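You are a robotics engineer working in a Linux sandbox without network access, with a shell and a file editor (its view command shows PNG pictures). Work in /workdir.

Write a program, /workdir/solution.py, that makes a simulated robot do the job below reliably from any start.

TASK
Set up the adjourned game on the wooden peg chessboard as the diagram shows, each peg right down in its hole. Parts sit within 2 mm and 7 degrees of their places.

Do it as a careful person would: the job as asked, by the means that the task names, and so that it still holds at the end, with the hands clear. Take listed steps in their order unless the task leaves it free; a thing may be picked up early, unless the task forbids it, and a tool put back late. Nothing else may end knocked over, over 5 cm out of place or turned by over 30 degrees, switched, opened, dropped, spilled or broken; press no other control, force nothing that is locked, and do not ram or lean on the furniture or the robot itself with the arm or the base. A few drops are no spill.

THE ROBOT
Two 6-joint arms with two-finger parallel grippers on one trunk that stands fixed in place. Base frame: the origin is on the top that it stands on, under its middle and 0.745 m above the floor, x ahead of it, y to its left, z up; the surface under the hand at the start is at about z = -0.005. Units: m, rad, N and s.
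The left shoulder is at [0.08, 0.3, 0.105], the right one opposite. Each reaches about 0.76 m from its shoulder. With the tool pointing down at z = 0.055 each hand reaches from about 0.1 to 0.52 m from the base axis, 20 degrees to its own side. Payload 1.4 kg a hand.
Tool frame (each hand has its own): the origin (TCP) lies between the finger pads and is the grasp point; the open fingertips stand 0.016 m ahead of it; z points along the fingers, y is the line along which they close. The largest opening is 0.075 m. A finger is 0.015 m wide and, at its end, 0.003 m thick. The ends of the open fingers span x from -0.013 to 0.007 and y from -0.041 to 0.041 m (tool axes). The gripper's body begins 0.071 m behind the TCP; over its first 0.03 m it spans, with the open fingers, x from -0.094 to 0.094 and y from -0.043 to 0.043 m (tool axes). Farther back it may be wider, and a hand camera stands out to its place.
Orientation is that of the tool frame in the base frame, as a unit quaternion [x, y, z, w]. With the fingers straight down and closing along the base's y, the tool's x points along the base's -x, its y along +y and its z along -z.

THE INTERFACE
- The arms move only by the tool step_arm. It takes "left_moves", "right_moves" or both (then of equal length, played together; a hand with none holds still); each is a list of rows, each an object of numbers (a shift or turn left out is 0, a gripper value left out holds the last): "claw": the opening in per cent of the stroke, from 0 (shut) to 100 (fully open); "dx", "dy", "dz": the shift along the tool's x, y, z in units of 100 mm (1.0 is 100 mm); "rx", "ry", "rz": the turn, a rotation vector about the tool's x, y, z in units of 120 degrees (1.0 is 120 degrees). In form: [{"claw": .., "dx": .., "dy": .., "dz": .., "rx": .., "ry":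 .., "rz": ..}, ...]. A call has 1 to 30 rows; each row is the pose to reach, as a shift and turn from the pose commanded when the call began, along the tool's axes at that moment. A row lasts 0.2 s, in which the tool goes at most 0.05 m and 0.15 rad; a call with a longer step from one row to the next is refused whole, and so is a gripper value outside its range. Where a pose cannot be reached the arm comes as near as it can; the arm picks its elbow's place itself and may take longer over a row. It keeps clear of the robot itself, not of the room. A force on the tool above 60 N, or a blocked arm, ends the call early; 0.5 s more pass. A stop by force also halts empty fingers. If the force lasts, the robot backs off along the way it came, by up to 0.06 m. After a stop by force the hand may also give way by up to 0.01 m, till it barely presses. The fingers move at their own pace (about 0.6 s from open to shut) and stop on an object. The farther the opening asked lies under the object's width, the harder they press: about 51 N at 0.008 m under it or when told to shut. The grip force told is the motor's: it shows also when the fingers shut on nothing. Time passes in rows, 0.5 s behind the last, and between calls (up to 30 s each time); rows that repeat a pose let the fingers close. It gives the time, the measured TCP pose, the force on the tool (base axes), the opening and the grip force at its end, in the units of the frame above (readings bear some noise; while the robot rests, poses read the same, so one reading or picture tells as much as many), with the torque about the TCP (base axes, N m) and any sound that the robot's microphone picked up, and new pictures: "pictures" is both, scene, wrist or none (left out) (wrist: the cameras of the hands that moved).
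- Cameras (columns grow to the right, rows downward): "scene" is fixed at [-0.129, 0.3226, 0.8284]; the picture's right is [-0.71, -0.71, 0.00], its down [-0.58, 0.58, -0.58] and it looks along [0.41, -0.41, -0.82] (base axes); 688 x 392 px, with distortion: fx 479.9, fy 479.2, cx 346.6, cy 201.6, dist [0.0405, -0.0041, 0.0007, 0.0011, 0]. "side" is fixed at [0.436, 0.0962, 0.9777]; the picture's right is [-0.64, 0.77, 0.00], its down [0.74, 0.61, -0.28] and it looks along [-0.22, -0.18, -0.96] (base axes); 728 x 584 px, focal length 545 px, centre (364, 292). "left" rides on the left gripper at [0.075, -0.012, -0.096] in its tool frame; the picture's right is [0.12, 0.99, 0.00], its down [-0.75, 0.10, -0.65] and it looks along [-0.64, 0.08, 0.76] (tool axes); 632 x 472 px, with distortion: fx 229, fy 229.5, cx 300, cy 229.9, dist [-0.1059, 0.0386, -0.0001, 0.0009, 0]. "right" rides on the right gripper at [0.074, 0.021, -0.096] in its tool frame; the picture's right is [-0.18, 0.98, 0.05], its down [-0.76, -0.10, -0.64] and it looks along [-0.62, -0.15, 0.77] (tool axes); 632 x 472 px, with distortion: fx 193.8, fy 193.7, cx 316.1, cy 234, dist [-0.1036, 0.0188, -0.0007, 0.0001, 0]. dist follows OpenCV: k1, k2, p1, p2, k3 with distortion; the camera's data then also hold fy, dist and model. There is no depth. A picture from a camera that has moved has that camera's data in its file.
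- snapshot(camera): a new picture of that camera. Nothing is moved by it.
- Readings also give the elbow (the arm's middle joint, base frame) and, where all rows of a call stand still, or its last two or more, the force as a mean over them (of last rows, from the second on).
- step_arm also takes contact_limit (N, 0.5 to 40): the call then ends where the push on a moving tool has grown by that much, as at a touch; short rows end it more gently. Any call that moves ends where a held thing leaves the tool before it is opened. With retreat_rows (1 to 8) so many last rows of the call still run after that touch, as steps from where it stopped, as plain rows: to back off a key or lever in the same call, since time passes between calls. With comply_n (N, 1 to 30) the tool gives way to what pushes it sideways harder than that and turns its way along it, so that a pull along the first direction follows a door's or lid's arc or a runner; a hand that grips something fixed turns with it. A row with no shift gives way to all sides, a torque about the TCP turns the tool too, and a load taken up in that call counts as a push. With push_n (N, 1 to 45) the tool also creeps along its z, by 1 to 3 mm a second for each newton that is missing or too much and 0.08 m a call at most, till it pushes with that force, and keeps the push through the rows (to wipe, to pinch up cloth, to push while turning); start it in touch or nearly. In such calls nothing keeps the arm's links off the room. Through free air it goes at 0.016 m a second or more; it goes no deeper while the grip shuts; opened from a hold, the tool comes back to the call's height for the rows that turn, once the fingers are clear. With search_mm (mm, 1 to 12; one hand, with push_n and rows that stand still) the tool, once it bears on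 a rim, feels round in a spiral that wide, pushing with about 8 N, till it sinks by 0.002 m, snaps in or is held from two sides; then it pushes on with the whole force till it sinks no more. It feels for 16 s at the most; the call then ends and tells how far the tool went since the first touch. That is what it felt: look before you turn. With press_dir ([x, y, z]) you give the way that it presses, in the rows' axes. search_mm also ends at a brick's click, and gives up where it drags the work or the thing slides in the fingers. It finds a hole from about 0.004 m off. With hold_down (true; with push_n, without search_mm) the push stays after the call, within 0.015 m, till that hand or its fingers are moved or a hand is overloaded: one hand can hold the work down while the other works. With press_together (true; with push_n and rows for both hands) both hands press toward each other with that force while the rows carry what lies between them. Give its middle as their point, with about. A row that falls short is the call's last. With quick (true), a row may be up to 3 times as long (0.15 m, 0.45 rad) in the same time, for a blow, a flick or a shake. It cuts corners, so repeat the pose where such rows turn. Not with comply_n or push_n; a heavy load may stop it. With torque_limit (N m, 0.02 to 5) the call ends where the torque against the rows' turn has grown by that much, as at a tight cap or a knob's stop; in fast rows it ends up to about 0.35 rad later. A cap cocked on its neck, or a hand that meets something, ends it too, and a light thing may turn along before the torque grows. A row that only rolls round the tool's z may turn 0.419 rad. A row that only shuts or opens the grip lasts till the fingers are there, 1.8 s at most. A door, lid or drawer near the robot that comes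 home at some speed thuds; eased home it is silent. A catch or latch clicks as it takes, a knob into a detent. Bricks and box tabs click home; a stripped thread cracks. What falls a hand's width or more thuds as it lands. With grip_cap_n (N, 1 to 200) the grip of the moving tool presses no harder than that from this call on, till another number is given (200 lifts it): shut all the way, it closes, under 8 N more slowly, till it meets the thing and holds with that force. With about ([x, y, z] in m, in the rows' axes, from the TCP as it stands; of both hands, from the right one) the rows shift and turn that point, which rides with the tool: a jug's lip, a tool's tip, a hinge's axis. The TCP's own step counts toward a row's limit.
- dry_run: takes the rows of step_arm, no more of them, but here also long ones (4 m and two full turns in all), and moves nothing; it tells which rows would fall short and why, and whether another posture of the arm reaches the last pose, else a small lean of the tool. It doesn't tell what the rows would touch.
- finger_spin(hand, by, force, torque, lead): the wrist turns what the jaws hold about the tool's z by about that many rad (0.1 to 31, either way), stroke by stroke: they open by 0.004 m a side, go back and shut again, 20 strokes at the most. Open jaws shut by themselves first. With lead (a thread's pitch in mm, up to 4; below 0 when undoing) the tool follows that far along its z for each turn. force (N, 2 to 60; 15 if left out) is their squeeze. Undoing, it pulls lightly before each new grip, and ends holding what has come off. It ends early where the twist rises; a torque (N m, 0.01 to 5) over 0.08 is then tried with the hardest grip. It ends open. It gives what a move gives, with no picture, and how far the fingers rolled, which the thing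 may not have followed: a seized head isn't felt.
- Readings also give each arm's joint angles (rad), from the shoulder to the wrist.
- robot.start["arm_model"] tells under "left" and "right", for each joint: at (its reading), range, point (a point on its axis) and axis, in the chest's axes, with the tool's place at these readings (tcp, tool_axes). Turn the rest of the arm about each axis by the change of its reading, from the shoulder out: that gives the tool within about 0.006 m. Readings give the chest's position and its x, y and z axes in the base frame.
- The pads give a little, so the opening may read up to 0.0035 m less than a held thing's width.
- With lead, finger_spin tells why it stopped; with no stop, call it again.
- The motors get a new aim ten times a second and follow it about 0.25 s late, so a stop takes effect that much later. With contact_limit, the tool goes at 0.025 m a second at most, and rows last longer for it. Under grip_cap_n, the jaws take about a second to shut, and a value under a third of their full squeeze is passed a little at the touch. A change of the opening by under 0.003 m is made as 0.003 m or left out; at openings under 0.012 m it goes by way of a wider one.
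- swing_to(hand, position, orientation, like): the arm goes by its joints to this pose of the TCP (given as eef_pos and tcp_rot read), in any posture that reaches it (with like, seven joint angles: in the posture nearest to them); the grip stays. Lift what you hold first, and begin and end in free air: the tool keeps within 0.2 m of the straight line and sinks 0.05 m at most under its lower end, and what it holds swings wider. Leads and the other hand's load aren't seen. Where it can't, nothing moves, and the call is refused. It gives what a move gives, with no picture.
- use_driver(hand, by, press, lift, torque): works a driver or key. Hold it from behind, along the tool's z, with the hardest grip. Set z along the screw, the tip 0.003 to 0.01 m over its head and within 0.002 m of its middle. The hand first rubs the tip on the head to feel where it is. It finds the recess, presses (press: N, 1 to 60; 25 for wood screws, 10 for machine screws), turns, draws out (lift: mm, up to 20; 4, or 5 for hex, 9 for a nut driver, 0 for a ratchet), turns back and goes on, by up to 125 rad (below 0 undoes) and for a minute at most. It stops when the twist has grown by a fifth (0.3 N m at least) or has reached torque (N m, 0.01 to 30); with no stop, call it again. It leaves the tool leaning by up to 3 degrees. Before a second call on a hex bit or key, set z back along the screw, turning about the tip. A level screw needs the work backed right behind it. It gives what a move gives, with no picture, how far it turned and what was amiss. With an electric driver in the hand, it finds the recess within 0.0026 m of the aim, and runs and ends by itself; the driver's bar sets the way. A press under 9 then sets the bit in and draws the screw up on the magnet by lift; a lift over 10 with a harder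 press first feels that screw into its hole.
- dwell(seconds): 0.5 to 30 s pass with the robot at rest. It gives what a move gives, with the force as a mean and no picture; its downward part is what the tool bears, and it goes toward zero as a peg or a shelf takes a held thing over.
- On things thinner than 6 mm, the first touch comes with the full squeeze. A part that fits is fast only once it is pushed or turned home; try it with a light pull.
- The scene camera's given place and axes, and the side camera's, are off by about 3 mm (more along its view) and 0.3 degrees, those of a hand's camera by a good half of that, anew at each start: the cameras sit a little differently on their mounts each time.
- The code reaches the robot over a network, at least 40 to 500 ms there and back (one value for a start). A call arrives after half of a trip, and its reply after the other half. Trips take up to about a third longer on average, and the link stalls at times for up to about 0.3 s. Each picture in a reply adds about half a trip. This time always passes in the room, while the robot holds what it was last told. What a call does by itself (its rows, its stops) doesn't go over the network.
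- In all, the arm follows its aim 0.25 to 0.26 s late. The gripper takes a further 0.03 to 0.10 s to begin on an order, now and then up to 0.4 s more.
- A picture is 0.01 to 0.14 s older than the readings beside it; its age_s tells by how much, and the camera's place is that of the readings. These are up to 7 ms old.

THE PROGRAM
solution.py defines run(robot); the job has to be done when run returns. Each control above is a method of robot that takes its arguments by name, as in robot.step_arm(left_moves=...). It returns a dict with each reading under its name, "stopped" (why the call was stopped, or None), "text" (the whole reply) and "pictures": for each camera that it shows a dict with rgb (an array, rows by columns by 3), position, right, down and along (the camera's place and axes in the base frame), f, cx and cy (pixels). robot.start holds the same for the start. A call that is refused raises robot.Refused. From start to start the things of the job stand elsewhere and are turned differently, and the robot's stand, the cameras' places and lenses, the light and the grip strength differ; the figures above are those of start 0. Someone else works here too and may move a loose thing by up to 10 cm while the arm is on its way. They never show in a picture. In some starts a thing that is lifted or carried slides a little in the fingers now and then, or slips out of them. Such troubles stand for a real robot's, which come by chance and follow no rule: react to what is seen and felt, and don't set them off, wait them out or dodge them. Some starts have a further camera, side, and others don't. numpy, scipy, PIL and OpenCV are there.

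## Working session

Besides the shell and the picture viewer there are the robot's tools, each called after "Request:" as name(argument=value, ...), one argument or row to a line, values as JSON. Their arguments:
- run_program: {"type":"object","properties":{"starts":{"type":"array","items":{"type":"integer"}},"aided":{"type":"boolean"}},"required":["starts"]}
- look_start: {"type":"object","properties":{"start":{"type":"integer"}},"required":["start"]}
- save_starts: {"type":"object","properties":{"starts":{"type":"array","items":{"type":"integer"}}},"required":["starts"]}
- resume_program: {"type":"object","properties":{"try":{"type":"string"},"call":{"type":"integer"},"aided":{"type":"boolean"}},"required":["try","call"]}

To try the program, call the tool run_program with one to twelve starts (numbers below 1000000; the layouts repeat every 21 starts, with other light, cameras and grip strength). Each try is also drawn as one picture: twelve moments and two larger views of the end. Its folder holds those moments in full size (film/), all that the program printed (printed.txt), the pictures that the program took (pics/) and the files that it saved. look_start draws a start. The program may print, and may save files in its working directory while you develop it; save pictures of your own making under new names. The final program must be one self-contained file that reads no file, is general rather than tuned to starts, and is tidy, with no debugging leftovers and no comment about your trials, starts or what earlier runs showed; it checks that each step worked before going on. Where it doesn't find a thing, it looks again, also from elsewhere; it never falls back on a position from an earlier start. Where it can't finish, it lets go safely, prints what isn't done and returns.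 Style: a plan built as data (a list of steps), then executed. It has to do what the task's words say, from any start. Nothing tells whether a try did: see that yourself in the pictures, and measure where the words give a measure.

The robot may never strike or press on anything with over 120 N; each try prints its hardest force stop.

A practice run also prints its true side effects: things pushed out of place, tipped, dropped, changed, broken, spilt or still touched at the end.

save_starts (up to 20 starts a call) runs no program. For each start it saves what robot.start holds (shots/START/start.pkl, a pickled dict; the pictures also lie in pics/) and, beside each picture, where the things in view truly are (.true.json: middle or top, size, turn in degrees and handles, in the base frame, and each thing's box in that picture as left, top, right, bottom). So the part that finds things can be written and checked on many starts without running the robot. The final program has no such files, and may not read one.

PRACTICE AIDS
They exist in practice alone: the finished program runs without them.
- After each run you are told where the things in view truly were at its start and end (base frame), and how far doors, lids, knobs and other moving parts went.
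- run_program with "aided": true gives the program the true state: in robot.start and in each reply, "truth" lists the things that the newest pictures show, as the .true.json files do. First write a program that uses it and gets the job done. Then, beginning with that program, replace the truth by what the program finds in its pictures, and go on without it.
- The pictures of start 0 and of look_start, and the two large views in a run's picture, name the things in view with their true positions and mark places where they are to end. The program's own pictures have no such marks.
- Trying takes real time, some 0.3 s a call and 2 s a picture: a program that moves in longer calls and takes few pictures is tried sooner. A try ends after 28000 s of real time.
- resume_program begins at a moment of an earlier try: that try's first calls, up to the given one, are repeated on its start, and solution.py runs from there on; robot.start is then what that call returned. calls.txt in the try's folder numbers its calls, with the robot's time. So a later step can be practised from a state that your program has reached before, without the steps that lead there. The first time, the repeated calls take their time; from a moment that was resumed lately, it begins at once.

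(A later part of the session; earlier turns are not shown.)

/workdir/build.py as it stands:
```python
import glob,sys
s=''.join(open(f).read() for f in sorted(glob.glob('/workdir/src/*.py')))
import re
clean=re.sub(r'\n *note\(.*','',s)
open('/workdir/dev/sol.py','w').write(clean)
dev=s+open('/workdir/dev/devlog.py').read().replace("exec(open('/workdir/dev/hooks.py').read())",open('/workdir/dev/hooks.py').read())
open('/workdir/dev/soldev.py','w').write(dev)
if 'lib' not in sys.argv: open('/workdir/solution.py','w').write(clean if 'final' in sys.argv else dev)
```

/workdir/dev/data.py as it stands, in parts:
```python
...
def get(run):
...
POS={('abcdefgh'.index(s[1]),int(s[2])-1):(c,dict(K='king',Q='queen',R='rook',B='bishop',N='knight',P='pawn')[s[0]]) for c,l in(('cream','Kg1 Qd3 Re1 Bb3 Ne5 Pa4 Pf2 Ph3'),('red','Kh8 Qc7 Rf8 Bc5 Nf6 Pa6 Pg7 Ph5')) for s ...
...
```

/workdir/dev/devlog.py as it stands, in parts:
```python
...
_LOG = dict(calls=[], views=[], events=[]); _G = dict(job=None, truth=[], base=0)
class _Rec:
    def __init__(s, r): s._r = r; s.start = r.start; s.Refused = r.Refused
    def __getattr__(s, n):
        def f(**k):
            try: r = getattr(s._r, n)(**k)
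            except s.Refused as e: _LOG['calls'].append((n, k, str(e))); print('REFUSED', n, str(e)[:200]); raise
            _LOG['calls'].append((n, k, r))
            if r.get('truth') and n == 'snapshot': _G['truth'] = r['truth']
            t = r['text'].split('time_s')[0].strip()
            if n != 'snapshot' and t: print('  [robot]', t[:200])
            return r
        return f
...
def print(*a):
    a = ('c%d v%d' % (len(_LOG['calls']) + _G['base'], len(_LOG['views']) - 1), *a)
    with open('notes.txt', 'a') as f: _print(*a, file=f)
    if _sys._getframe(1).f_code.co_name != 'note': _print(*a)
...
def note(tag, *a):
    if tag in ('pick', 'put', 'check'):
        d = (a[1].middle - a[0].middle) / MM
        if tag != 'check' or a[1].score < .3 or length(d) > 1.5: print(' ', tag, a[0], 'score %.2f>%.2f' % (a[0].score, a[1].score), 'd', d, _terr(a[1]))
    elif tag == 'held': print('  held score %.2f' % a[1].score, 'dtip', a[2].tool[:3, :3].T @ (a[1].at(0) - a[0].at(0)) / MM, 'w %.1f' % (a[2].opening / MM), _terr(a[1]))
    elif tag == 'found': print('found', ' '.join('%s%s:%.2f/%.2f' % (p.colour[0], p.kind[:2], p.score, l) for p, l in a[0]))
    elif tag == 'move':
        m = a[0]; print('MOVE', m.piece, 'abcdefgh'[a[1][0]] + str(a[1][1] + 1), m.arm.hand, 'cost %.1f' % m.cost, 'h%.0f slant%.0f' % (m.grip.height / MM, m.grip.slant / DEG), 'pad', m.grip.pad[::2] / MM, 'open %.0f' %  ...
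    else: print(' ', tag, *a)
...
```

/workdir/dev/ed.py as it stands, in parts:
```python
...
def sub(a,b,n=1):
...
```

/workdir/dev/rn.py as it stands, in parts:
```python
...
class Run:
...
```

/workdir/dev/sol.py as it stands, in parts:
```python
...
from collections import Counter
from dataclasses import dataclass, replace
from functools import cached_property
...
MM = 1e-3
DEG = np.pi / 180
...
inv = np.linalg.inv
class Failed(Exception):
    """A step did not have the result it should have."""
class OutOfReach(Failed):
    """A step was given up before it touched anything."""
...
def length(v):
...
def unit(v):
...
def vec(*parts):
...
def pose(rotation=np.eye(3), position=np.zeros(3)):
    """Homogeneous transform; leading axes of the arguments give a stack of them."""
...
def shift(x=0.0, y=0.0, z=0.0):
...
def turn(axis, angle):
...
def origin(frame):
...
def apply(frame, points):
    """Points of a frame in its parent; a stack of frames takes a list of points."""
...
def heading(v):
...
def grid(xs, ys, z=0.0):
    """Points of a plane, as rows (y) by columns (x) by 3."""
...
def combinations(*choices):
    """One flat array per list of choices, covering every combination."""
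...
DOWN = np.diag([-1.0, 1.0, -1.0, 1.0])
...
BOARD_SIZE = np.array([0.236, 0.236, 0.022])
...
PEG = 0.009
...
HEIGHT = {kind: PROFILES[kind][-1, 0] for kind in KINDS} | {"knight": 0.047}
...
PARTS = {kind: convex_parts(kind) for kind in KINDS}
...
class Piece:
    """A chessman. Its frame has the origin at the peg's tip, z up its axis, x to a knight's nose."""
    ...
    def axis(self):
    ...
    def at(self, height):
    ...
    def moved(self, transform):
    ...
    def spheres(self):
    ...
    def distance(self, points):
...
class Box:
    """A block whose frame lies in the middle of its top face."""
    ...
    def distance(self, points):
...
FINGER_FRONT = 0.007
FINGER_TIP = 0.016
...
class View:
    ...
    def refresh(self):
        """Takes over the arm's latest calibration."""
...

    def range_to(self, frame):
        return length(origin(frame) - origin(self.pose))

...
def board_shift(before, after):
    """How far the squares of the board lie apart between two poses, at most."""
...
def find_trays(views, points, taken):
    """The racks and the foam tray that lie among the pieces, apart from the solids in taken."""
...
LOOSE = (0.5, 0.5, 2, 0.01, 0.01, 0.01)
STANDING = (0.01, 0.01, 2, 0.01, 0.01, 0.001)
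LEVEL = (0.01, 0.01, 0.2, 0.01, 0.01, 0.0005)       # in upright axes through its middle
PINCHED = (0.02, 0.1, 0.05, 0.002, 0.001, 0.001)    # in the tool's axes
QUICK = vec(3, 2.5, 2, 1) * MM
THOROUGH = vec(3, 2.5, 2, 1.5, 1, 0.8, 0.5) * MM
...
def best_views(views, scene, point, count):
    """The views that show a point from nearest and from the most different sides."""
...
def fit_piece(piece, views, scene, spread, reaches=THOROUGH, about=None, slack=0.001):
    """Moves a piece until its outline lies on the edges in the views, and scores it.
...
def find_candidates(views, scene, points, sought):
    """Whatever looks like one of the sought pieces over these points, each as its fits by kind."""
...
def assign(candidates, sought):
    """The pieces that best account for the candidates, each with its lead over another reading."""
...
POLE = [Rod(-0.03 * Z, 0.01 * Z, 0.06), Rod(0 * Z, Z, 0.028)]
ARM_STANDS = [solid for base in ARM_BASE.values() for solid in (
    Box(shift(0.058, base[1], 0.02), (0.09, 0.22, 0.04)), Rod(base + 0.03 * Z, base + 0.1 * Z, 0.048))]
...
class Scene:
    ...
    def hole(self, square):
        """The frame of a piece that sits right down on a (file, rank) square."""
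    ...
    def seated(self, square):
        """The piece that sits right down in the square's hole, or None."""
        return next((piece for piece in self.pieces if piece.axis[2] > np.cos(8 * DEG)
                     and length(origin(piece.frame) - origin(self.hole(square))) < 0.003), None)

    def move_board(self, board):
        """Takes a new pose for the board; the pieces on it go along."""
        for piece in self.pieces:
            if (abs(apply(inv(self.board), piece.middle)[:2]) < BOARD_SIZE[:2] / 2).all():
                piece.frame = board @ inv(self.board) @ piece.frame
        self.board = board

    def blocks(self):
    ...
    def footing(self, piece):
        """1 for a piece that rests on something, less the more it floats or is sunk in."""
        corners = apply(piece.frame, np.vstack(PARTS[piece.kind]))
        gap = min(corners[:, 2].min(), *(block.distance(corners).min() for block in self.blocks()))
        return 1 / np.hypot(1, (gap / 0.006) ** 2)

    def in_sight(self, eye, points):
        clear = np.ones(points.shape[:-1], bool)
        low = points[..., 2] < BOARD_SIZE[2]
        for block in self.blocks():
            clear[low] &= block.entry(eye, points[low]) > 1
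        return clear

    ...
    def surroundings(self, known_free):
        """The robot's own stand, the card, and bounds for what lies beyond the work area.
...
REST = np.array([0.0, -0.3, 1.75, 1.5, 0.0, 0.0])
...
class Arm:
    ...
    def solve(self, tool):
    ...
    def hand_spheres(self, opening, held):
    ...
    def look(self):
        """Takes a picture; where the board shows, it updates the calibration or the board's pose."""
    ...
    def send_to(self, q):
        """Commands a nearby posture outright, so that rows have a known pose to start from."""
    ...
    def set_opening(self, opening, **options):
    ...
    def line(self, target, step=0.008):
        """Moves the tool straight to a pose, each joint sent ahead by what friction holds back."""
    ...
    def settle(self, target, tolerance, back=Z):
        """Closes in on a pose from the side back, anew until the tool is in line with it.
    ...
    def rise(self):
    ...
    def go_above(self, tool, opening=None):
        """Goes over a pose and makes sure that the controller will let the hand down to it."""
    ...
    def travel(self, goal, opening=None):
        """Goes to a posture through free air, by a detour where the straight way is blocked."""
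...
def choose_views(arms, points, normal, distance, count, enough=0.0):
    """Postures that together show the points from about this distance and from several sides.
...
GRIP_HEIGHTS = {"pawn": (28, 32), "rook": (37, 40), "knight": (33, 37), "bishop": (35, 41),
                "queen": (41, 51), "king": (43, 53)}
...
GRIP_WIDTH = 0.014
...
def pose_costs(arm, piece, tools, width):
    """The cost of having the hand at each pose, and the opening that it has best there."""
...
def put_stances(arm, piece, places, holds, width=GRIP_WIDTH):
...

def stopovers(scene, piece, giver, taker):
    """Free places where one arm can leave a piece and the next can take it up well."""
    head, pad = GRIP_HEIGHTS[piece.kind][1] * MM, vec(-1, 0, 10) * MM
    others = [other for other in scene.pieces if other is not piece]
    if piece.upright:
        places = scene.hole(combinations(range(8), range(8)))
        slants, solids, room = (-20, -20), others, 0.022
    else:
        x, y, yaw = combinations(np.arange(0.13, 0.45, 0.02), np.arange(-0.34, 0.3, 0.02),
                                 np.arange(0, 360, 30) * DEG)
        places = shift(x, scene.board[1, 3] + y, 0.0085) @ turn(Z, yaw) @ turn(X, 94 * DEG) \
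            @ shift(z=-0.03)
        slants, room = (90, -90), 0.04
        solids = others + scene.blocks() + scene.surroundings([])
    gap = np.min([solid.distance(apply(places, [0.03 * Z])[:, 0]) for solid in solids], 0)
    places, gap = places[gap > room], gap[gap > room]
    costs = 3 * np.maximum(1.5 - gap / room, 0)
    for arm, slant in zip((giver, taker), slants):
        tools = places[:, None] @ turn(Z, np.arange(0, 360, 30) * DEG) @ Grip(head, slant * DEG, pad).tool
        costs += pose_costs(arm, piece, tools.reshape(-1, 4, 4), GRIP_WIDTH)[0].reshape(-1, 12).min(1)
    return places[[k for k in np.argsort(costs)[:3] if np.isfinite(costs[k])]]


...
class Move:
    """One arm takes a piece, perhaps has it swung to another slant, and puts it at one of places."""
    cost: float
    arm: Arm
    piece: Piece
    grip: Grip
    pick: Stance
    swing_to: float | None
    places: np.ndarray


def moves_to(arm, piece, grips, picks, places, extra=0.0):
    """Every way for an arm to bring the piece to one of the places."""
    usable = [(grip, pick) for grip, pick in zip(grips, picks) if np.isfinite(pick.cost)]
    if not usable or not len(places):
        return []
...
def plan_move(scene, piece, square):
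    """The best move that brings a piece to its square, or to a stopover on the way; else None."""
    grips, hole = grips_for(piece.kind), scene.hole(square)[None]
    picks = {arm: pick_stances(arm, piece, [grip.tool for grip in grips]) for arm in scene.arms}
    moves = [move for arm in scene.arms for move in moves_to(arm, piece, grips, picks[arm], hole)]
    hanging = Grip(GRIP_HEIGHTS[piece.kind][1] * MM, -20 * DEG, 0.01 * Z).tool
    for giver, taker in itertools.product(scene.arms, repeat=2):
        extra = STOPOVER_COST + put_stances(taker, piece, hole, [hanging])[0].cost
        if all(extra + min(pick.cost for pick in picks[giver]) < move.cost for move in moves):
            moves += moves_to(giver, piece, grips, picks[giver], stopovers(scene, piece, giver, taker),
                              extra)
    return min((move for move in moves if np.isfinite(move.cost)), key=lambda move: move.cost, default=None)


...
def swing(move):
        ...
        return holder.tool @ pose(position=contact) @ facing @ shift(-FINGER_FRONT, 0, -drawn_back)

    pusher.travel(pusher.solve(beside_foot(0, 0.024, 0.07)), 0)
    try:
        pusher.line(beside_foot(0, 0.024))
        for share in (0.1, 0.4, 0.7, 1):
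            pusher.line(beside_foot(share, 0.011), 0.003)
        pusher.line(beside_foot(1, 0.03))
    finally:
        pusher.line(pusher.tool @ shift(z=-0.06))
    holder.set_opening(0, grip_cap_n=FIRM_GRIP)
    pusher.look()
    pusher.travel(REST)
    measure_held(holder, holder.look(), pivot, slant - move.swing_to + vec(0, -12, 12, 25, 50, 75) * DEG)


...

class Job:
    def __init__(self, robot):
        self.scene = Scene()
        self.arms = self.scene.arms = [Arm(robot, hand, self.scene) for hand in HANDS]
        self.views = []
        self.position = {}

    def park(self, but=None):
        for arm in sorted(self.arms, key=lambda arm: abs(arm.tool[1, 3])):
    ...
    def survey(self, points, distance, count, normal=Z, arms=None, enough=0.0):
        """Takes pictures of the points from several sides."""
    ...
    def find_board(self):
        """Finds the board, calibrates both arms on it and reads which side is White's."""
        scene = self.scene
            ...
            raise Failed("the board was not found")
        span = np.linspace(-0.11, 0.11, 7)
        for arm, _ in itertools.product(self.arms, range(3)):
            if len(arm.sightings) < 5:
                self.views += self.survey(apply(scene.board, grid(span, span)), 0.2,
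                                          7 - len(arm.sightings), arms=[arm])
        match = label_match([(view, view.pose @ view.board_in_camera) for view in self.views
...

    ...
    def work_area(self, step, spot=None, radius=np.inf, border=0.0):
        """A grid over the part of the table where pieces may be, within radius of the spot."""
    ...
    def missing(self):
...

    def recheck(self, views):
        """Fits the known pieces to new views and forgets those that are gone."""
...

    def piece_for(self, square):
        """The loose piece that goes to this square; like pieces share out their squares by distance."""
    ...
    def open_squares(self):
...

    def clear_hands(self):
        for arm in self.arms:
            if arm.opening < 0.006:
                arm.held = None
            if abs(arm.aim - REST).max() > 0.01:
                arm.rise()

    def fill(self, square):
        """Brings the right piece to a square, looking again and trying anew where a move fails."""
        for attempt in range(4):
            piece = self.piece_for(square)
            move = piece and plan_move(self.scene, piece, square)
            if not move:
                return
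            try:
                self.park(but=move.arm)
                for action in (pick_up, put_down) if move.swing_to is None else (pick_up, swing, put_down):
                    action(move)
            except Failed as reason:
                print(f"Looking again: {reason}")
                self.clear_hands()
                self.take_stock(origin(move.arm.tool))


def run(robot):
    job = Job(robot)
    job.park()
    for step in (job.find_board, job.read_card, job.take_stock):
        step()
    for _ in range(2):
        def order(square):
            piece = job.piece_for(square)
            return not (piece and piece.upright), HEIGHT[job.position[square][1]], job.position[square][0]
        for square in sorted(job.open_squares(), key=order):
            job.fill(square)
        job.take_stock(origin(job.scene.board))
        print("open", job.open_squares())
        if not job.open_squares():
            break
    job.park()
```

```bash
cd /workdir && cat > src/80_handling.py <<'E'


# ---------------------------------------------------------------- handling a piece

SWING_GRIP, FIRM_GRIP = 9, 35       # N
EMPTY = 0.006                       # fingers closer than this hold no piece properly
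SEEN = 0.2                          # the least score of a piece that counts as seen


def look_at(arm, piece):
    """The piece as a new picture shows it, moved only along the surface under it."""
    view = arm.look()
    return fit_piece(piece, [view], arm.scene, LEVEL, about=pose(position=piece.middle), slack=1e-4)


def pick_up(move):
    """Looks at the piece from just above, closes the fingers on it and lifts it."""
    arm, piece, tool, planned = move.arm, move.piece, move.pick.tool, move.piece.frame
    back = unit(Z - tool[2, 1] * tool[:3, 1])
    top = max(piece.at(HEIGHT[piece.kind])[2], piece.at(move.grip.height)[2] + 0.014)
    entry = pose(position=back * (top - tool[2, 3] + FINGER_TIP + 0.004))
    arm.go_above(tool, move.pick.opening)
    arm.line(shift(z=0.015) @ entry @ tool, 0.012)
    seen = look_at(arm, piece)
    note("pick", piece, seen)
    tool = seen.frame @ inv(planned) @ tool
    if seen.score < max(SEEN, 0.45 * piece.score) or length(origin(tool - move.pick.tool)) > 0.008:
        raise Failed(f"the {piece} does not show where it was")
    play = (move.pick.opening - GRIP_WIDTH) / 2
    arm.settle(entry @ tool, (0.0012, max(0.0005, play / 4), 0.004), back)
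    arm.settle(tool, (0.0018, max(0.0015, play / 3), 0.002), back)
    miss = origin(inv(arm.tool) @ tool)
    if max(length(miss[:2]), miss[2]) > 0.0045:
        raise Failed(f"the fingers stopped {length(miss) / MM:.0f} mm off the {piece}")
    arm.set_opening(0, grip_cap_n=FIRM_GRIP if move.swing_to is None else SWING_GRIP)
    note("grip", miss / MM, round(arm.opening / MM, 1))
    if arm.opening < EMPTY:
        arm.set_opening(move.pick.opening)
        raise Failed(f"the fingers missed the {piece}")
    arm.scene.pieces.remove(piece)
    arm.held = seen.moved(shift(miss[0], 0, miss[2]) @ inv(tool))
    arm.line(shift(z=0.02) @ arm.tool)
    arm.rise()


def measure_held(move, turns=(0,)):
    """Looks how the piece sits in the fingers; it may have slid, or turned by about one of turns."""
    arm = move.arm
    view, pivot = arm.look(), pose(position=arm.held.at(move.grip.height))

    def best_fit(angles, slides, spread):
        frames = [view.tool @ shift(z=slide) @ pivot @ turn(Y, angle) for angle in angles for slide in slides]
        fits = [fit_piece(arm.held.moved(frame @ inv(pivot)), [view], arm.scene, spread,
                          about=pose(view.tool[:3, :3], origin(frame)), slack=1e-4) for frame in frames]
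        return max(fits, key=lambda piece: piece.score)

    seen = best_fit(turns, [0], PINCHED)
    if seen.score < 0.4:
        slid = best_fit(turns[0] + vec(-25, -12, 0, 12, 25) * DEG, [-0.004, 0.004, 0.009], SLIDING)
        seen = slid if slid.score > seen.score + 0.1 else seen
    note("held", arm.held.moved(view.tool), seen, view)
    if seen.score > SEEN:
        arm.held = seen.moved(inv(view.tool))
    return view


def slant_of(held):
    return np.arctan2(held.axis[0], -held.axis[2])


def swing(move):
    """Turns the piece peg down in the fingers by pushing its foot with the other hand."""
    holder = move.arm
    pusher = next(arm for arm in holder.scene.arms if arm is not holder)
    side = np.sign(holder.stand[1, 3])
    facing = turn(Y, -135 * DEG) @ turn(X, -90 * DEG * side) @ shift(-FINGER_FRONT, 0, -0.004)

    def beside_foot(angle, gap):
        held = holder.held
        pivot = held.at(move.grip.height)
        lever = held.at(0.004 + move.grip.height / 4) + gap * np.cross(held.axis, Y) - pivot
        return holder.tool @ pose(position=pivot + apply(turn(Y, angle), lever)) @ facing

    holder.travel(holder.solve(shift(0.25, 0, 0.19) @ turn(Z, -17 * DEG * side) @ DOWN
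                               @ turn(Y, -10 * DEG) @ turn(X, 48 * DEG * side)))
    measure_held(move)
    pusher.travel(pusher.solve(beside_foot(0, 0.024) @ shift(z=-0.06)), 0)
    for attempt in range(3):
        angle, lag = slant_of(holder.held) - move.swing_to, np.zeros(3)
        if angle > -12 * DEG:
            break
        try:
            pusher.line(beside_foot(0, 0.024) @ shift(z=-0.035))
            pusher.line(beside_foot(0, 0.024))
            for share in (0.1, 0.4, 0.7, 1, 1):
                target = beside_foot(share * (angle - attempt * 8 * DEG), 0.009)
                pusher.line(pose(position=lag) @ target, 0.003)
                lag = np.clip(lag + 0.7 * origin(target - pusher.tool), -0.02, 0.02)
            note("pushed", lag / MM, origin(target - pusher.tool) / MM)
            pusher.line(beside_foot(angle, 0.028))
        finally:
            pusher.line(pusher.tool @ shift(z=-0.06))
        measure_held(move, angle * vec(1, 1.15, 0.85, 0.7, 0.5, 0.25, 0))
    holder.set_opening(0, grip_cap_n=FIRM_GRIP)
    pusher.travel(REST)


def carry(move):
    """Brings the piece over the best of the move's places, following the board if that has moved."""
    arm, scene, unseen = move.arm, move.arm.scene, move.into_hole
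    for _ in range(5):
        board = scene.board
        places = board @ inv(move.board) @ move.places
        move.put = put_stances(arm, None, places, [inv(arm.held.frame)], arm.opening + 0.002)[0]
        if not np.isfinite(move.put.cost):
            break
        try:
            arm.go_above(move.put.tool)
        except OutOfReach:
            continue
        slant = slant_of(arm.held)
        if move.into_hole and measure_held(move).board_in_camera is None and unseen:
            unseen = False
            for _, q in choose_views([arm], scene.board_points(), Z, 0.2, 1):
                arm.travel(q)
                arm.look()
        elif scene.board is board and abs(slant_of(arm.held) - slant) < 8 * DEG:
            return
    raise Failed(f"the {arm.held} cannot be put down as it is held")


def insert(move):
    """Lines the peg up with its hole, lowers it and presses it home."""
    arm, scene, tool, board = move.arm, move.arm.scene, move.put.tool, move.arm.scene.board
    stops = []
    for _ in range(6):
        arm.line(shift(z=0.028) @ tool, 0.012)
        view = measure_held(move)
        here = scene.board if view.board_in_camera is None else view.pose @ view.board_in_camera
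        if board_shift(board, here) > 0.008:
            raise Failed("the board has moved")
        place = here @ inv(board) @ move.put.frame
        roll = inv(place) @ move.put.tool @ arm.held.frame
        tool = place @ turn(Z, heading(roll[:3, 0])) @ inv(arm.held.frame)
        arm.settle(shift(z=PEG + 0.004) @ tool, (0.0008, 0.0008, np.inf))
        arm.line(shift(z=-0.002) @ tool, 0.004)
        note("down", origin(arm.tool - tool) / MM, view.board_in_camera is not None)
        proud = arm.tool[2, 3] - tool[2, 3]
        if proud < 0.003 or proud < 0.0065 and any(abs(proud - stop) < 0.001 for stop in stops):
            break
        stops.append(proud)
        if proud > PEG:     # the peg met the board early: it is farther from the camera than it looked
            sight = arm.held.moved(arm.tool).at(PEG) - origin(arm.tool @ arm.mount)
            arm.held = arm.held.moved(inv(arm.tool) @ pose(position=sight * (PEG - proud) / sight[2]) @ arm.tool)
    else:
        raise Failed(f"the peg of the {arm.held} did not find its hole")
    arm.line(shift(z=-0.008) @ tool, 0.004)
    note("press", origin(arm.tool - tool) / MM)
    if arm.tool[2, 3] < tool[2, 3] - 0.006:
        raise Failed(f"the {arm.held} met no bottom")
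    move.put.frame = scene.board @ inv(here) @ tool @ arm.held.frame


def lay(move):
    """Lowers the piece onto the table."""
    move.arm.line(shift(z=0.015) @ move.put.tool, 0.012)
    move.arm.line(shift(z=-0.002) @ move.put.tool, 0.004)


def release(arm, opening):
    arm.line(arm.tool)      # takes the push off
    arm.held = None
    arm.set_opening(opening)
    arm.line(shift(z=0.02) @ arm.tool)
    arm.rise()


def let_go(move):
    """Opens the fingers, draws back and looks whether the piece has stayed."""
    piece = replace(move.piece, frame=move.put.frame)
    move.arm.scene.pieces.append(piece)
    release(move.arm, move.put.opening)
    seen = look_at(move.arm, piece)
    note("put", piece, seen)
    if seen.score < SEEN or length(seen.middle - piece.middle) > (0.004 if move.into_hole else 0.01):
        raise Failed(f"the {piece} does not show where it was put")
    if not move.into_hole:
        piece.frame = seen.frame


def set_aside(arm):
    """Lowers the held piece onto a free part of the table, however it hangs, and lets go."""
    askew = (slant_of(arm.held) + np.pi / 4) % (np.pi / 2) - np.pi / 4
    attitude = DOWN @ turn(Y, np.clip(askew, -25 * DEG, 20 * DEG))
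    centres, radii = arm.hand_spheres(arm.opening, arm.held)
    spots, crowding = free_spots(arm.scene, arm.scene.pieces)
    tools = shift(*spots[:, :2].T, (radii - apply(attitude, centres)[:, 2]).max())[:, None] \
        @ turn(Z, np.arange(0, 360, 30) * DEG) @ attitude
    tools = tools.reshape(-1, 4, 4)
    costs = pose_costs(arm, None, tools, GRIP_WIDTH)[0] + np.repeat(crowding, 12)
    if not np.isfinite(costs).any():
        raise OutOfReach(f"there is no free place for the {arm.held}")
    arm.go_above(tools[costs.argmin()])
    arm.line(tools[costs.argmin()])
    release(arm, arm.opening + 0.016)


def actions(move):
    """The steps of a move, each a function of the move."""
    turning = [] if move.swing_to is None else [swing]
    return [pick_up, *turning, carry, insert if move.into_hole else lay, let_go]
E
cd dev && python - <<'E'
from ed import *
sub('''PINCHED = (0.02, 0.1, 0.05, 0.002, 0.001, 0.001)    # in the tool's axes
''','''PINCHED = (0.03, 0.1, 0.05, 0.002, 0.001, 0.0015)   # in the tool's axes
SLIDING = (0.05, 0.2, 0.05, 0.004, 0.001, 0.006)    # likewise
''')
span('''        corners = apply(piece.frame, np.vstack(PARTS[piece.kind]))
        gap = min(''','''    def in_sight(''','''        corners = np.vstack(PARTS[piece.kind])
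        points = apply(piece.frame, corners)
        gaps = np.min([block.distance(points) for block in self.blocks()], 0)
        in_hole = piece.upright & (corners[:, 2] < PEG) & (gaps < 0)
        gap = np.minimum(np.where(in_hole, 0, gaps), points[:, 2]).min()
        return 1 / np.hypot(1, (gap / 0.006) ** 2)

''')
sub('''        for piece in self.pieces:
            if (abs(apply(inv(self.board), piece.middle)[:2]) < BOARD_SIZE[:2] / 2).all():
                piece.frame = board @ inv(self.board) @ piece.frame
''','''        for piece in filter(self.on_board, self.pieces):
            piece.frame = board @ inv(self.board) @ piece.frame
''')
sub('''    def move_board(self, board):''','''    def board_points(self):
        span = np.linspace(-0.11, 0.11, 7)
        return apply(self.board, grid(span, span))

    def on_board(self, piece):
        return (abs(apply(inv(self.board), piece.middle)[:2]) < BOARD_SIZE[:2] / 2).all()

    def move_board(self, board):''')
sub("piece.axis[2] > np.cos(8 * DEG)","piece.axis[2] > np.cos(7 * DEG)")
sub("origin(self.hole(square))) < 0.003), None)","origin(self.hole(square))) < 0.0025), None)")
sub('''    def range_to(self, frame):''','''    def tied_to(self, board):
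        """This view with its pose taken from the board, which is the more exact near the board."""
        if self.board_in_camera is None or board_shift(self.pose @ self.board_in_camera, board) > 0.01:
            return self
        tied = copy(self)
        tied.pose, tied.smooth, tied.marks = board @ inv(self.board_in_camera), self.smooth, self.marks
        return tied

    def range_to(self, frame):''')
sub("from dataclasses import","from copy import copy\nfrom dataclasses import")
span('''def stopovers(''','''    for arm, slant in zip((giver''','''def uncrowded(points, solids, room):
    """Which of the points have this much room, and a cost for each that has little more."""
    gap = np.min([solid.distance(points) for solid in solids] + [np.ones(len(points))], 0)
    return gap > room, 6 * np.maximum(1.5 - gap[gap > room] / room, 0)


def free_spots(scene, pieces):
    """Points of the table where a piece can lie, and how crowded each is."""
    points = grid(np.arange(0.13, 0.45, 0.02), scene.board[1, 3] + np.arange(-0.34, 0.3, 0.02), 0.0085)
    points = points.reshape(-1, 3)
    free, crowding = uncrowded(points, pieces + scene.blocks() + scene.surroundings([]), 0.04)
    return points[free], crowding


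def stopovers(scene, piece, giver, taker):
    """Free places where one arm can leave a piece and the next can take it up well."""
    head, pad = GRIP_HEIGHTS[piece.kind][1] * MM, vec(-1, 0, 10) * MM
    others = [other for other in scene.pieces if other is not piece]
    if piece.upright:
        places = scene.hole(combinations(range(8), range(8)))
        free, costs = uncrowded(origin(places) + 0.03 * Z, others + [piece], 0.022)
        places, slants = places[free], (-20, -20)
    else:
        spots, crowding = free_spots(scene, others)
        places = pose(position=spots)[:, None] @ turn(Z, np.arange(0, 360, 30) * DEG) \\
            @ turn(X, 94 * DEG) @ shift(z=-0.03)
        places, costs, slants = places.reshape(-1, 4, 4), np.repeat(crowding, 12), (90, -90)
''')
sub('''    swing_to: float | None
    places: np.ndarray
''','''    swing_to: float | None
    places: np.ndarray
    put: Stance | None = None

    def __post_init__(self):
        self.board = self.arm.scene.board
        self.into_hole = self.places[0, 2, 2] > 0.9
''')
sub('''    moves = [move for arm in scene.arms for move in moves_to(arm, piece, grips, picks[arm], hole)]
''','''    centres, radii = replace(piece, frame=hole[0]).spheres()
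    taken = any((other.distance(centres) < radii).any() for other in scene.pieces if other is not piece)
    if taken and not scene.on_board(piece):
        return None
    moves = [move for arm in scene.arms if not taken for move in moves_to(arm, piece, grips, picks[arm], hole)]
''')
# ---- job
sub('''        span = np.linspace(-0.11, 0.11, 7)
        for arm, _ in''','''        for arm, _ in''')
sub('''self.survey(apply(scene.board, grid(span, span)), 0.2,
                                          7 - len(arm.sightings), arms=[arm])''','''self.survey(scene.board_points(), 0.2, 7 - len(arm.sightings), arms=[arm])''')
span('''    def recheck(self, views):''','''    def piece_for(''','''    def recheck(self, pieces, views, decide):
        """Fits known pieces to new views; returns those in doubt or, to decide, forgets the gone ones."""
        scene, doubtful = self.scene, []
        for piece in pieces:
            near = best_views(views, scene, piece.at(PEG + 0.003), 6)
            if scene.on_board(piece):
                near = [view.tied_to(scene.board) for view in near]
            seen = fit_piece(piece, near, scene, SEATED if piece.upright else LOOSE)
            note("check", piece, seen)
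            score = seen.score * scene.footing(seen)
            unchanged = length(seen.at(0) - piece.at(0)) < (0.002 if scene.on_board(piece) else 0.004)
            if not decide and not (len(near) >= 2 and score > SURE and unchanged):
                doubtful.append(piece)
            elif score < LIKELY:
                scene.pieces.remove(piece)
            else:
                piece.frame, piece.score = seen.frame, seen.score
        return doubtful

    def seek(self, area, views, decide):
        """Adds the missing pieces that show in the area; returns those in doubt."""
        sought, doubtful = self.missing(), []
        found = assign(find_candidates(views, self.scene, area, sought), sought) if sought else []
        note("found", found)
        for piece, lead in found:
            sure = piece.score > LIKELY and lead > 0.04 if decide else piece.score > SURE and lead > 0.12
            (self.scene.pieces if sure else doubtful).append(piece)
        return doubtful

    def take_stock(self, spot=None):
        """Finds where all pieces are now, looking round the spot first and everywhere if need be."""
        scene = self.scene
        for radius in [0.16] * (spot is not None) + [np.inf] * 2:
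            points = self.work_area(0.03, spot, radius)
            points = points[apply(inv(scene.card), points)[..., 2] > -0.07]
            views, self.views = self.views, []
            views += self.survey(points, 0.25, 18, enough=0.02) if np.isinf(radius) else self.survey(points, 0.2, 6)
            for view in views:
                view.refresh()
            if np.isinf(radius):
                scene.trays = find_trays(views, self.work_area(0.0015, border=0.12),
                                         [Box(scene.board, BOARD_SIZE), *POLE, *ARM_STANDS])
            area = self.work_area(0.003, spot, radius)
            known = [piece for piece in scene.pieces if length((points - piece.middle)[:, :2]).min() < 0.03]
            known = self.recheck(known, views, False)
            doubtful = known + self.seek(area, views, False)
            if doubtful:
                close = [piece.middle + grid([-0.015, 0.015], [-0.015, 0.015]) for piece in doubtful]
                views += self.survey(close, 0.15, min(2 + len(doubtful), 8))
                self.recheck(known, views, True)
                self.seek(area, views, True)
            if not self.missing():
                return

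''')
sub('''LEVEL = (0.01''','''SEATED = (0.05, 0.05, 2, 0.01, 0.01, 0.005)
LEVEL = (0.01''')
sub('''class Job:''','''SURE, LIKELY = 0.35, 0.26       # scores of a piece that needs no closer look, and that passes one


class Job:''')
span('''    def clear_hands(self):''','''def run(robot):''','''    def clear_hands(self):
        """Gets both hands into free air and empty; returns where a piece was set aside, if one was."""
        for arm in self.arms:
            arm.send_to(arm.q)
            if arm.opening < 0.002:
                arm.held = None
            arm.rise()
        for arm, _ in itertools.product(self.arms, range(3)):
            if arm.held:
                try:
                    self.park(but=arm)
                    set_aside(arm)
                    return origin(arm.tool)
                except OutOfReach as reason:
                    print(f"Seeking another place: {reason}")
        if any(arm.held for arm in self.arms):
            raise Failed("a piece could not be set aside")
        return None

    def fill(self, square):
        """Brings the right piece to a square, looking again and trying anew where a move fails."""
        failures = 0
        for _ in range(8):
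            piece = self.piece_for(square)
            move = piece and failures < 3 and plan_move(self.scene, piece, square)
            if not move:
                return
            note("move", move, square)
            try:
                self.park(but=move.arm)
                for action in actions(move):
                    action(move)
            except Failed as reason:
                print(f"Trying anew: {reason}")
                if isinstance(reason, OutOfReach) and not move.arm.held:
                    continue
                failures += 1
                move.arm.barred.append(move.arm.solve(move.pick.tool))
                spot = origin(move.arm.tool)
                aside = self.clear_hands()
                self.take_stock(None if failures == 2 else spot if aside is None else aside)


''')
s=open('devlog.py').read()
s=s.replace("            _LOG['calls'].append((n, k, r))\n","            _LOG['calls'].append((n, k, dict(r, truth=r.get('truth') if n == 'snapshot' else None, pictures={h: dict(p, rgb=None) for h, p in r['pictures'].items()})))\n            if _time.time() - _G['t0'] > _MAXT or _G['fails'] > _MAXF: raise _Abort()\n")
s=s.replace("class _Rec:","_G.update(t0=_time.time(), fails=0); _MAXT, _MAXF = 2700, 3\nclass _Abort(BaseException): pass\nclass _Rec:")
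s=s.replace("if n != 'snapshot' and t: print","if n != 'snapshot' and t and 'every row' not in t: print")
s=s.replace("    with open('notes.txt'","    _G['fails'] += str(a[1]).startswith('Trying')\n    with open('notes.txt'")
s=s.replace("    finally:\n        sc = ","    except _Abort: print('ABORTED; open', len(_G['job'].open_squares()))\n    finally:\n        sc = ")
s=s.replace("'w %.1f' % (a[2].opening / MM)","'sl %.0f' % (slant_of(a[1].moved(inv(a[2].tool))) / DEG), 'w %.1f' % (a[2].opening / MM)")
open('devlog.py','w').write(s)
E
python ../build.py; cat > a.py <<'E'
from rn import *
R=Run('016_start11'); sc=R.sc
V=[R.view(n) for n in range(558,564)]
sc.pieces=[Piece(*w,sc.hole(sq)) for sq,w in POS.items() if sq!=(3,2) and w[1]!='knight']
for p in sc.pieces:
    s=fit_piece(p,[v.tied_to(sc.board) for v in best_views(V,sc,p.at(PEG),6)],sc,SEATED); print('%.2f'%(s.score*sc.footing(s)),(origin(s.frame)-origin(p.frame))/MM,end=' ')
print()
out={}
for m in R.L['views'][:125]:
    if m['tag']=='put_down' and m['held']:
        v=R.view(m['n']); h=v.arm.held; piv=h.at(GRIP_HEIGHTS[h.kind][0]*MM)
        f=lambda dz,sp:fit_piece(h.moved(v.tool@shift(z=-dz)),[v],sc,sp,about=v.tool@pose(position=piv),slack=1e-4).moved(inv(v.tool))
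        ref=f(0,(.02,.1,.05,.002,.001,.0005))
        for dz in (0,.005):
            for name,sp in (('P',PINCHED),('M',(.03,.1,.05,.002,.001,.004)),('S',SLIDING)):
                g=f(dz,sp); out.setdefault((dz,name),[]).append([*(g.at(0)-ref.at(0))/MM,100*(g.score-ref.score)])
for k,v in out.items(): print(k,np.mean(v,0),np.std(v,0))
E
python a.py; python -m pyflakes sol.py 2>&1 | head
```

```text
0.49 [-0.5 -0.   0.9] 0.48 [0.2 0.1 1.6] 0.55 [0.3 0.4 1.3] 0.50 [0.3 0.2 1.5] 0.53 [-0.   0.3  1.2] 0.39 [-0.   0.1  1.4] 0.60 [-0.1 -0.1 -1.1] 0.56 [-0.1  0.1 -0.1] 0.63 [-0.4 -0.1 -0.5] 0.67 [-0.6 -0.5 -0.2] 0.71 [-0.2  0.1  0.3] 0.56 [ 0.1 -0.2  0. ] 0.64 [ 0.4  0.3 -0.1] 
(0, 'P') [ 0.  -0.  -0.1  0.3] [0.1 0.1 0.2 0.7]
(0, 'M') [ 0.1 -0.  -0.3  0.5] [0.4 0.1 0.7 0.9]
(0, 'S') [ 0.2 -0.  -0.5  1.4] [0.5 0.2 1.  1.3]
(0.005, 'P') [ 2.   0.3 -4.  -3.6] [1.1 0.3 1.  5. ]
(0.005, 'M') [ 1.2  0.1 -2.3 -0.7] [1.3 0.2 1.7 3.6]
(0.005, 'S') [ 1.8  0.2 -2.8 -2. ] [2.  0.3 2.1 7. ]
python3.13: No module named pyflakes
```

```bash
cd /workdir/dev && python - <<'E'
from ed import *
sub("PINCHED = (0.03, 0.1, 0.05, 0.002, 0.001, 0.0015)   #","PINCHED = (0.03, 0.1, 0.05, 0.002, 0.001, 0.003)    #")
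sub("origin(self.hole(square))) < 0.0025), None)","origin(self.hole(square))) < 0.003), None)")
sub("(0.002 if scene.on_board(piece) else 0.004)","(0.0025 if scene.on_board(piece) else 0.004)")
E
echo "_MAXT, _MAXF = 1800, 2" > hooks.py; python ../build.py
```

```text
(no output)
```

Request:
run_program(
  starts=[0,11,14,2],
  aided=true,
)

```text
start 0: the program ran to its end; ended at 1066 s after 794 calls; force stops 0; side effects: none; picture: runs/018_start0/film.png
truly, at the start (base frame, m): wooden peg chessboard middle [0.334, -0.044, 0.006], turned -90.0 degrees; cream peg king middle [0.129, 0.223, 0.003], turned 7.0 degrees; cream peg queen middle [0.177, -0.125, 0.004], turned -157.0 degrees; cream peg rook middle [0.452, 0.202, 0.018], turned -31.0 degrees; cream peg bishop middle [0.226, 0.149, 0.026], turned -133.0 degrees; cream peg knight middle [0.363, 0.27, 0.019], turned 94.0 degrees; cream peg pawn middle [0.077, 0.032, 0.015], turned 67.0 degrees; cream peg pawn middle [0.44, 0.148, 0.015], turned -176.0 degrees; cream peg pawn middle [0.269, 0.19, 0.015], turned -134.0 degrees; red peg king middle [0.321, -0.34, 0.003], turned -169.0 degrees; red peg queen middle [0.139, 0.065, 0.004], turned 84.0 degrees; red peg rook middle [0.17, -0.306, 0.018], turned 75.0 degrees; red peg bishop middle [0.267, -0.322, 0.021], turned -1.0 degrees; red peg knight middle [0.44, -0.214, 0.019], turned 40.0 degrees; red peg pawn middle [0.372, -0.309, 0.015], turned 6.0 degrees; red peg pawn middle [0.237, -0.304, 0.003], turned 1.0 degrees
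truly, at the end (base frame, m): wooden peg chessboard middle [0.334, -0.044, 0.006], turned -90.0 degrees; cream peg king middle [0.243, -0.11, 0.04], turned 66.0 degrees; cream peg queen middle [0.295, -0.031, 0.037], turned 22.0 degrees; cream peg rook middle [0.243, -0.058, 0.031], turned -34.0 degrees; cream peg bishop middle [0.294, 0.021, 0.034], turned -149.0 degrees; cream peg knight middle [0.347, -0.057, 0.032], turned 130.0 degrees; cream peg pawn middle [0.269, -0.084, 0.028], turned 166.0 degrees; cream peg pawn middle [0.296, -0.136, 0.028], turned 168.0 degrees; cream peg pawn middle [0.32, 0.046, 0.028], turned -129.0 degrees; red peg king middle [0.425, -0.135, 0.04], turned 139.0 degrees; red peg queen middle [0.398, -0.005, 0.037], turned 69.0 degrees; red peg rook middle [0.425, -0.082, 0.031], turned -142.0 degrees; red peg bishop middle [0.346, -0.005, 0.034], turned -30.0 degrees; red peg knight middle [0.373, -0.083, 0.032], turned 31.0 degrees; red peg pawn middle [0.372, 0.047, 0.028], turned -51.0 degrees; red peg pawn middle [0.347, -0.135, 0.028], turned 23.0 degrees
c792 v113 open []
c794 v113 real 991 cpu 122

start 11: the program ran to its end; ended at 1265 s after 817 calls; force stops 1, the hardest at 65 N; side effects: none; picture: runs/018_start11/film.png
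truly, at the start (base frame, m): wooden peg chessboard middle [0.342, -0.045, 0.005], turned -90.0 degrees; cream peg king middle [0.132, 0.125, 0.002], turned -41.0 degrees; cream peg queen middle [0.374, 0.219, 0.003], turned -10.0 degrees; cream peg rook middle [0.425, 0.214, 0.016], turned 60.0 degrees; cream peg bishop middle [0.113, 0.025, 0.02], turned -131.0 degrees; cream peg knight middle [0.481, 0.131, 0.018], turned 116.0 degrees; cream peg pawn middle [0.222, 0.126, 0.014], turned 151.0 degrees; cream peg pawn middle [0.126, -0.049, 0.014], turned -69.0 degrees; cream peg pawn middle [0.158, -0.002, 0.014], turned -70.0 degrees; red peg king middle [0.436, -0.206, 0.002], turned -131.0 degrees; red peg queen middle [0.116, -0.191, 0.003], turned -168.0 degrees; red peg rook middle [0.148, -0.094, 0.016], turned -53.0 degrees; red peg bishop middle [0.329, -0.346, 0.02], turned -20.0 degrees; red peg knight middle [0.285, -0.359, 0.018], turned -28.0 degrees; red peg pawn middle [0.179, -0.053, 0.014], turned -161.0 degrees; red peg pawn middle [0.413, -0.331, 0.014], turned 66.0 degrees
truly, at the end (base frame, m): wooden peg chessboard middle [0.342, -0.045, 0.005], turned -90.0 degrees; cream peg king middle [0.251, -0.11, 0.039], turned 40.0 degrees; cream peg queen middle [0.303, -0.032, 0.036], turned -19.0 degrees; cream peg rook middle [0.251, -0.058, 0.029], turned 15.0 degrees; cream peg bishop middle [0.303, 0.02, 0.033], turned -90.0 degrees; cream peg knight middle [0.355, -0.058, 0.031], turned 130.0 degrees; cream peg pawn middle [0.329, 0.046, 0.027], turned 151.0 degrees; cream peg pawn middle [0.303, -0.136, 0.027], turned -177.0 degrees; cream peg pawn middle [0.277, -0.084, 0.027], turned -164.0 degrees; red peg king middle [0.251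, -0.381, 0.002], turned -59.0 degrees; red peg queen middle [0.407, -0.006, 0.036], turned 117.0 degrees; red peg rook middle [0.433, -0.084, 0.029], turned -78.0 degrees; red peg bishop middle [0.355, -0.006, 0.033], turned -45.0 degrees; red peg knight middle [0.381, -0.084, 0.031], turned 30.0 degrees; red peg pawn middle [0.38, 0.046, 0.027], turned -90.0 degrees; red peg pawn middle [0.355, -0.136, 0.027], turned -17.0 degrees
c700 v101 Trying anew: the red king cannot be put down as it is held
c752 v108 Trying anew: the right hand is held off its way
c816 v125 Trying anew: stopped in row 6 (right hand): the force on the tool passed its limit at 65 N (the readings are from after the stop); the commanded pose is now the measured one
c817 v125 ABORTED; open 1
c817 v125 real 1076 cpu 129

start 14: the program crashed; ended at 607 s after 392 calls; force stops 0; side effects: pc cream rook is still touched; picture: runs/018_start14/film.png
truly, at the start (base frame, m): wooden peg chessboard middle [0.333, -0.18, 0.003], turned -82.0 degrees; cream peg king middle [0.318, 0.08, 0.001], turned -81.0 degrees; cream peg queen middle [0.083, -0.074, 0.001], turned -147.0 degrees; cream peg rook middle [0.481, 0.11, 0.015], turned 118.0 degrees; cream peg bishop middle [0.435, 0.005, 0.018], turned -147.0 degrees; cream peg knight middle [0.149, -0.138, 0.016], turned 169.0 degrees; cream peg pawn middle [0.058, -0.133, 0.012], turned 6.0 degrees; cream peg pawn middle [0.172, 0.005, 0.012], turned 71.0 degrees; cream peg pawn middle [0.152, 0.063, 0.012], turned -20.0 degrees; red peg king middle [0.168, -0.483, 0.001], turned -124.0 degrees; red peg queen middle [0.16, -0.305, 0.001], turned 152.0 degrees; red peg rook middle [0.402, -0.322, 0.015], turned 37.0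 degrees; red peg bishop middle [0.27, -0.528, 0.018], turned -72.0 degrees; red peg knight middle [0.463, -0.42, 0.016], turned 89.0 degrees; red peg pawn middle [0.246, -0.475, 0.012], turned -10.0 degrees; red peg pawn middle [0.451, -0.317, 0.012], turned 48.0 degrees
truly, at the end (base frame, m): wooden peg chessboard middle [0.333, -0.18, 0.003], turned -82.0 degrees; cream peg king middle [0.318, 0.08, 0.001], turned -81.0 degrees; cream peg queen middle [0.083, -0.074, 0.001], turned -147.0 degrees; cream peg rook middle [0.246, -0.206, 0.111], turned 91.0 degrees; cream peg bishop middle [0.435, 0.005, 0.018], turned -147.0 degrees; cream peg knight middle [0.149, -0.138, 0.016], turned 169.0 degrees; cream peg pawn middle [0.307, -0.276, 0.025], turned -60.0 degrees; cream peg pawn middle [0.274, -0.227, 0.025], turned -19.0 degrees; cream peg pawn middle [0.307, -0.091, 0.025], turned 11.0 degrees; red peg king middle [0.168, -0.483, 0.001], turned -124.0 degrees; red peg queen middle [0.16, -0.305, 0.001], turned 152.0 degrees; red peg rook middle [0.402, -0.322, 0.015], turned 37.0 degrees; red peg bishop middle [0.27, -0.528, 0.018], turned -72.0 degrees; red peg knight middle [0.463, -0.42, 0.016], turned 89.0 degrees; red peg pawn middle [0.406, -0.235, 0.025], turned 145.0 degrees; red peg pawn middle [0.359, -0.084, 0.025], turned 91.0 degrees
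on.from_matrix(tool[:3, :3]).as_quat().tolist(),
                             ^^^^^^^^^^^^^^^^^^^^^^^^^^^^^^^^^^^^^^^^^^^^^^^^^^^^^^^^^^^^^^^^^^
                             like=list(self.motor_angles)))
                             ^^^^^^^^^^^^^^^^^^^^^^^^^^^^^
  File "solution.py", line 1207, in call
    raise Failed(f"{control} was refused: {refusal}") from refusal
<run_path>.Failed: swing_to was refused: it found no way there; nothing moved

During handling of the above exception, another exception occurred:

Traceback (most recent call last):
  File "solution.py", line 1205, in call
    return getattr(self.robot, control)(**arguments)
           ~~~~~~~~~~~~~~~~~~~~~~~~~~~~^^^^^^^^^^^^^
  File "solution.py", line 2002, in f
    try: r = getattr(s._r, n)(**k)
             ~~~~~~~~~~~~~~~~^^^^^
Refused: it found no way there; nothing moved

The above exception was the direct cause of the following exception:

Traceback (most recent call last):
  File "solution.py", line 2063, in run
    try: _run(_Rec(robot))
         ~~~~^^^^^^^^^^^^^
  File "solution.py", line 1985, in run
    job.fill(square)
    ~~~~~~~~^^^^^^^^
  File "solution.py", line 2053, in _sfill
    return _fill(s, sq)
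  File "solution.py", line 1971, in fill
    aside = self.clear_hands()
  File "solution.py", line 1935, in clear_hands
    arm.send_to(arm.q)
    ~~~~~~~~~~~^^^^^^^
  File "solution.py", line 1219, in send_to
    self.finish(q, self.call("swing_to", hand=self.hand, position=origin(tool).tolist(),
                   ~~~~~~~~~^^^^^^^^^^^^^^^^^^^^^^^^^^^^^^^^^^^^^^^^^^^^^^^^^^^^^^^^^^^^
  File "solution.py", line 1207, in call
    raise Failed(f"{control} was refused: {refusal}") from refusal
<run_path>.Failed: swing_to was refused: it found no way there; nothing moved

start 2: the program ran to its end; ended at 1234 s after 821 calls; force stops 0; side effects: none; picture: runs/018_start2/film.png
truly, at the start (base frame, m): wooden peg chessboard middle [0.348, -0.081, 0.01], turned -98.0 degrees; cream peg king middle [0.35, 0.189, 0.007], turned -68.0 degrees; cream peg queen middle [0.399, 0.186, 0.007], turned 167.0 degrees; cream peg rook middle [0.484, 0.096, 0.021], turned -77.0 degrees; cream peg bishop middle [0.447, 0.139, 0.024], turned 46.0 degrees; cream peg knight middle [0.189, 0.152, 0.022], turned 87.0 degrees; cream peg pawn middle [0.445, 0.211, 0.018], turned -127.0 degrees; cream peg pawn middle [0.215, 0.079, 0.018], turned 99.0 degrees; cream peg pawn middle [0.18, 0.03, 0.018], turned 126.0 degrees; red peg king middle [0.335, -0.333, 0.007], turned 83.0 degrees; red peg queen middle [0.114, -0.039, 0.007], turned -17.0 degrees; red peg rook middle [0.334, -0.213, 0.015], turned -16.0 degrees; red peg bishop middle [0.264, -0.414, 0.024], turned 57.0 degrees; red peg knight middle [0.488, -0.237, 0.022], turned -130.0 degrees; red peg pawn middle [0.455, -0.359, 0.018], turned -104.0 degrees; red peg pawn middle [0.14, -0.197, 0.018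], turned 54.0 degrees
truly, at the end (base frame, m): wooden peg chessboard middle [0.348, -0.081, 0.01], turned -98.0 degrees; cream peg king middle [0.249, -0.133, 0.044], turned 48.0 degrees; cream peg queen middle [0.311, -0.063, 0.04], turned -65.0 degrees; cream peg rook middle [0.256, -0.081, 0.034], turned -132.0 degrees; cream peg bishop middle [0.318, -0.011, 0.037], turned 24.0 degrees; cream peg knight middle [0.359, -0.095, 0.035], turned 32.0 degrees; cream peg pawn middle [0.347, 0.012, 0.031], turned -172.0 degrees; cream peg pawn middle [0.278, -0.11, 0.031], turned -2.0 degrees; cream peg pawn middle [0.298, -0.165, 0.031], turned 30.0 degrees; red peg king middle [0.426, -0.183, 0.044], turned 134.0 degrees; red peg queen middle [0.418, -0.05, 0.04], turned 82.0 degrees; red peg rook middle [0.433, -0.131, 0.034], turned -77.0 degrees; red peg bishop middle [0.366, -0.044, 0.037], turned 124.0 degrees; red peg knight middle [0.498, -0.209, 0.007], turned 141.0 degrees; red peg pawn middle [0.403, -0.154, 0.031], turned -72.0 degrees; red peg pawn middle [0.398, 0.005, 0.031], turned 2.0 degrees
c413 v66 Trying anew: stopped in row 7 (right hand): the held thing left the tool; the commanded pose is now the measured one
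c797 v116 open [(5, 5)]
c819 v122 open [(5, 5)]
c821 v122 real 1123 cpu 160
```

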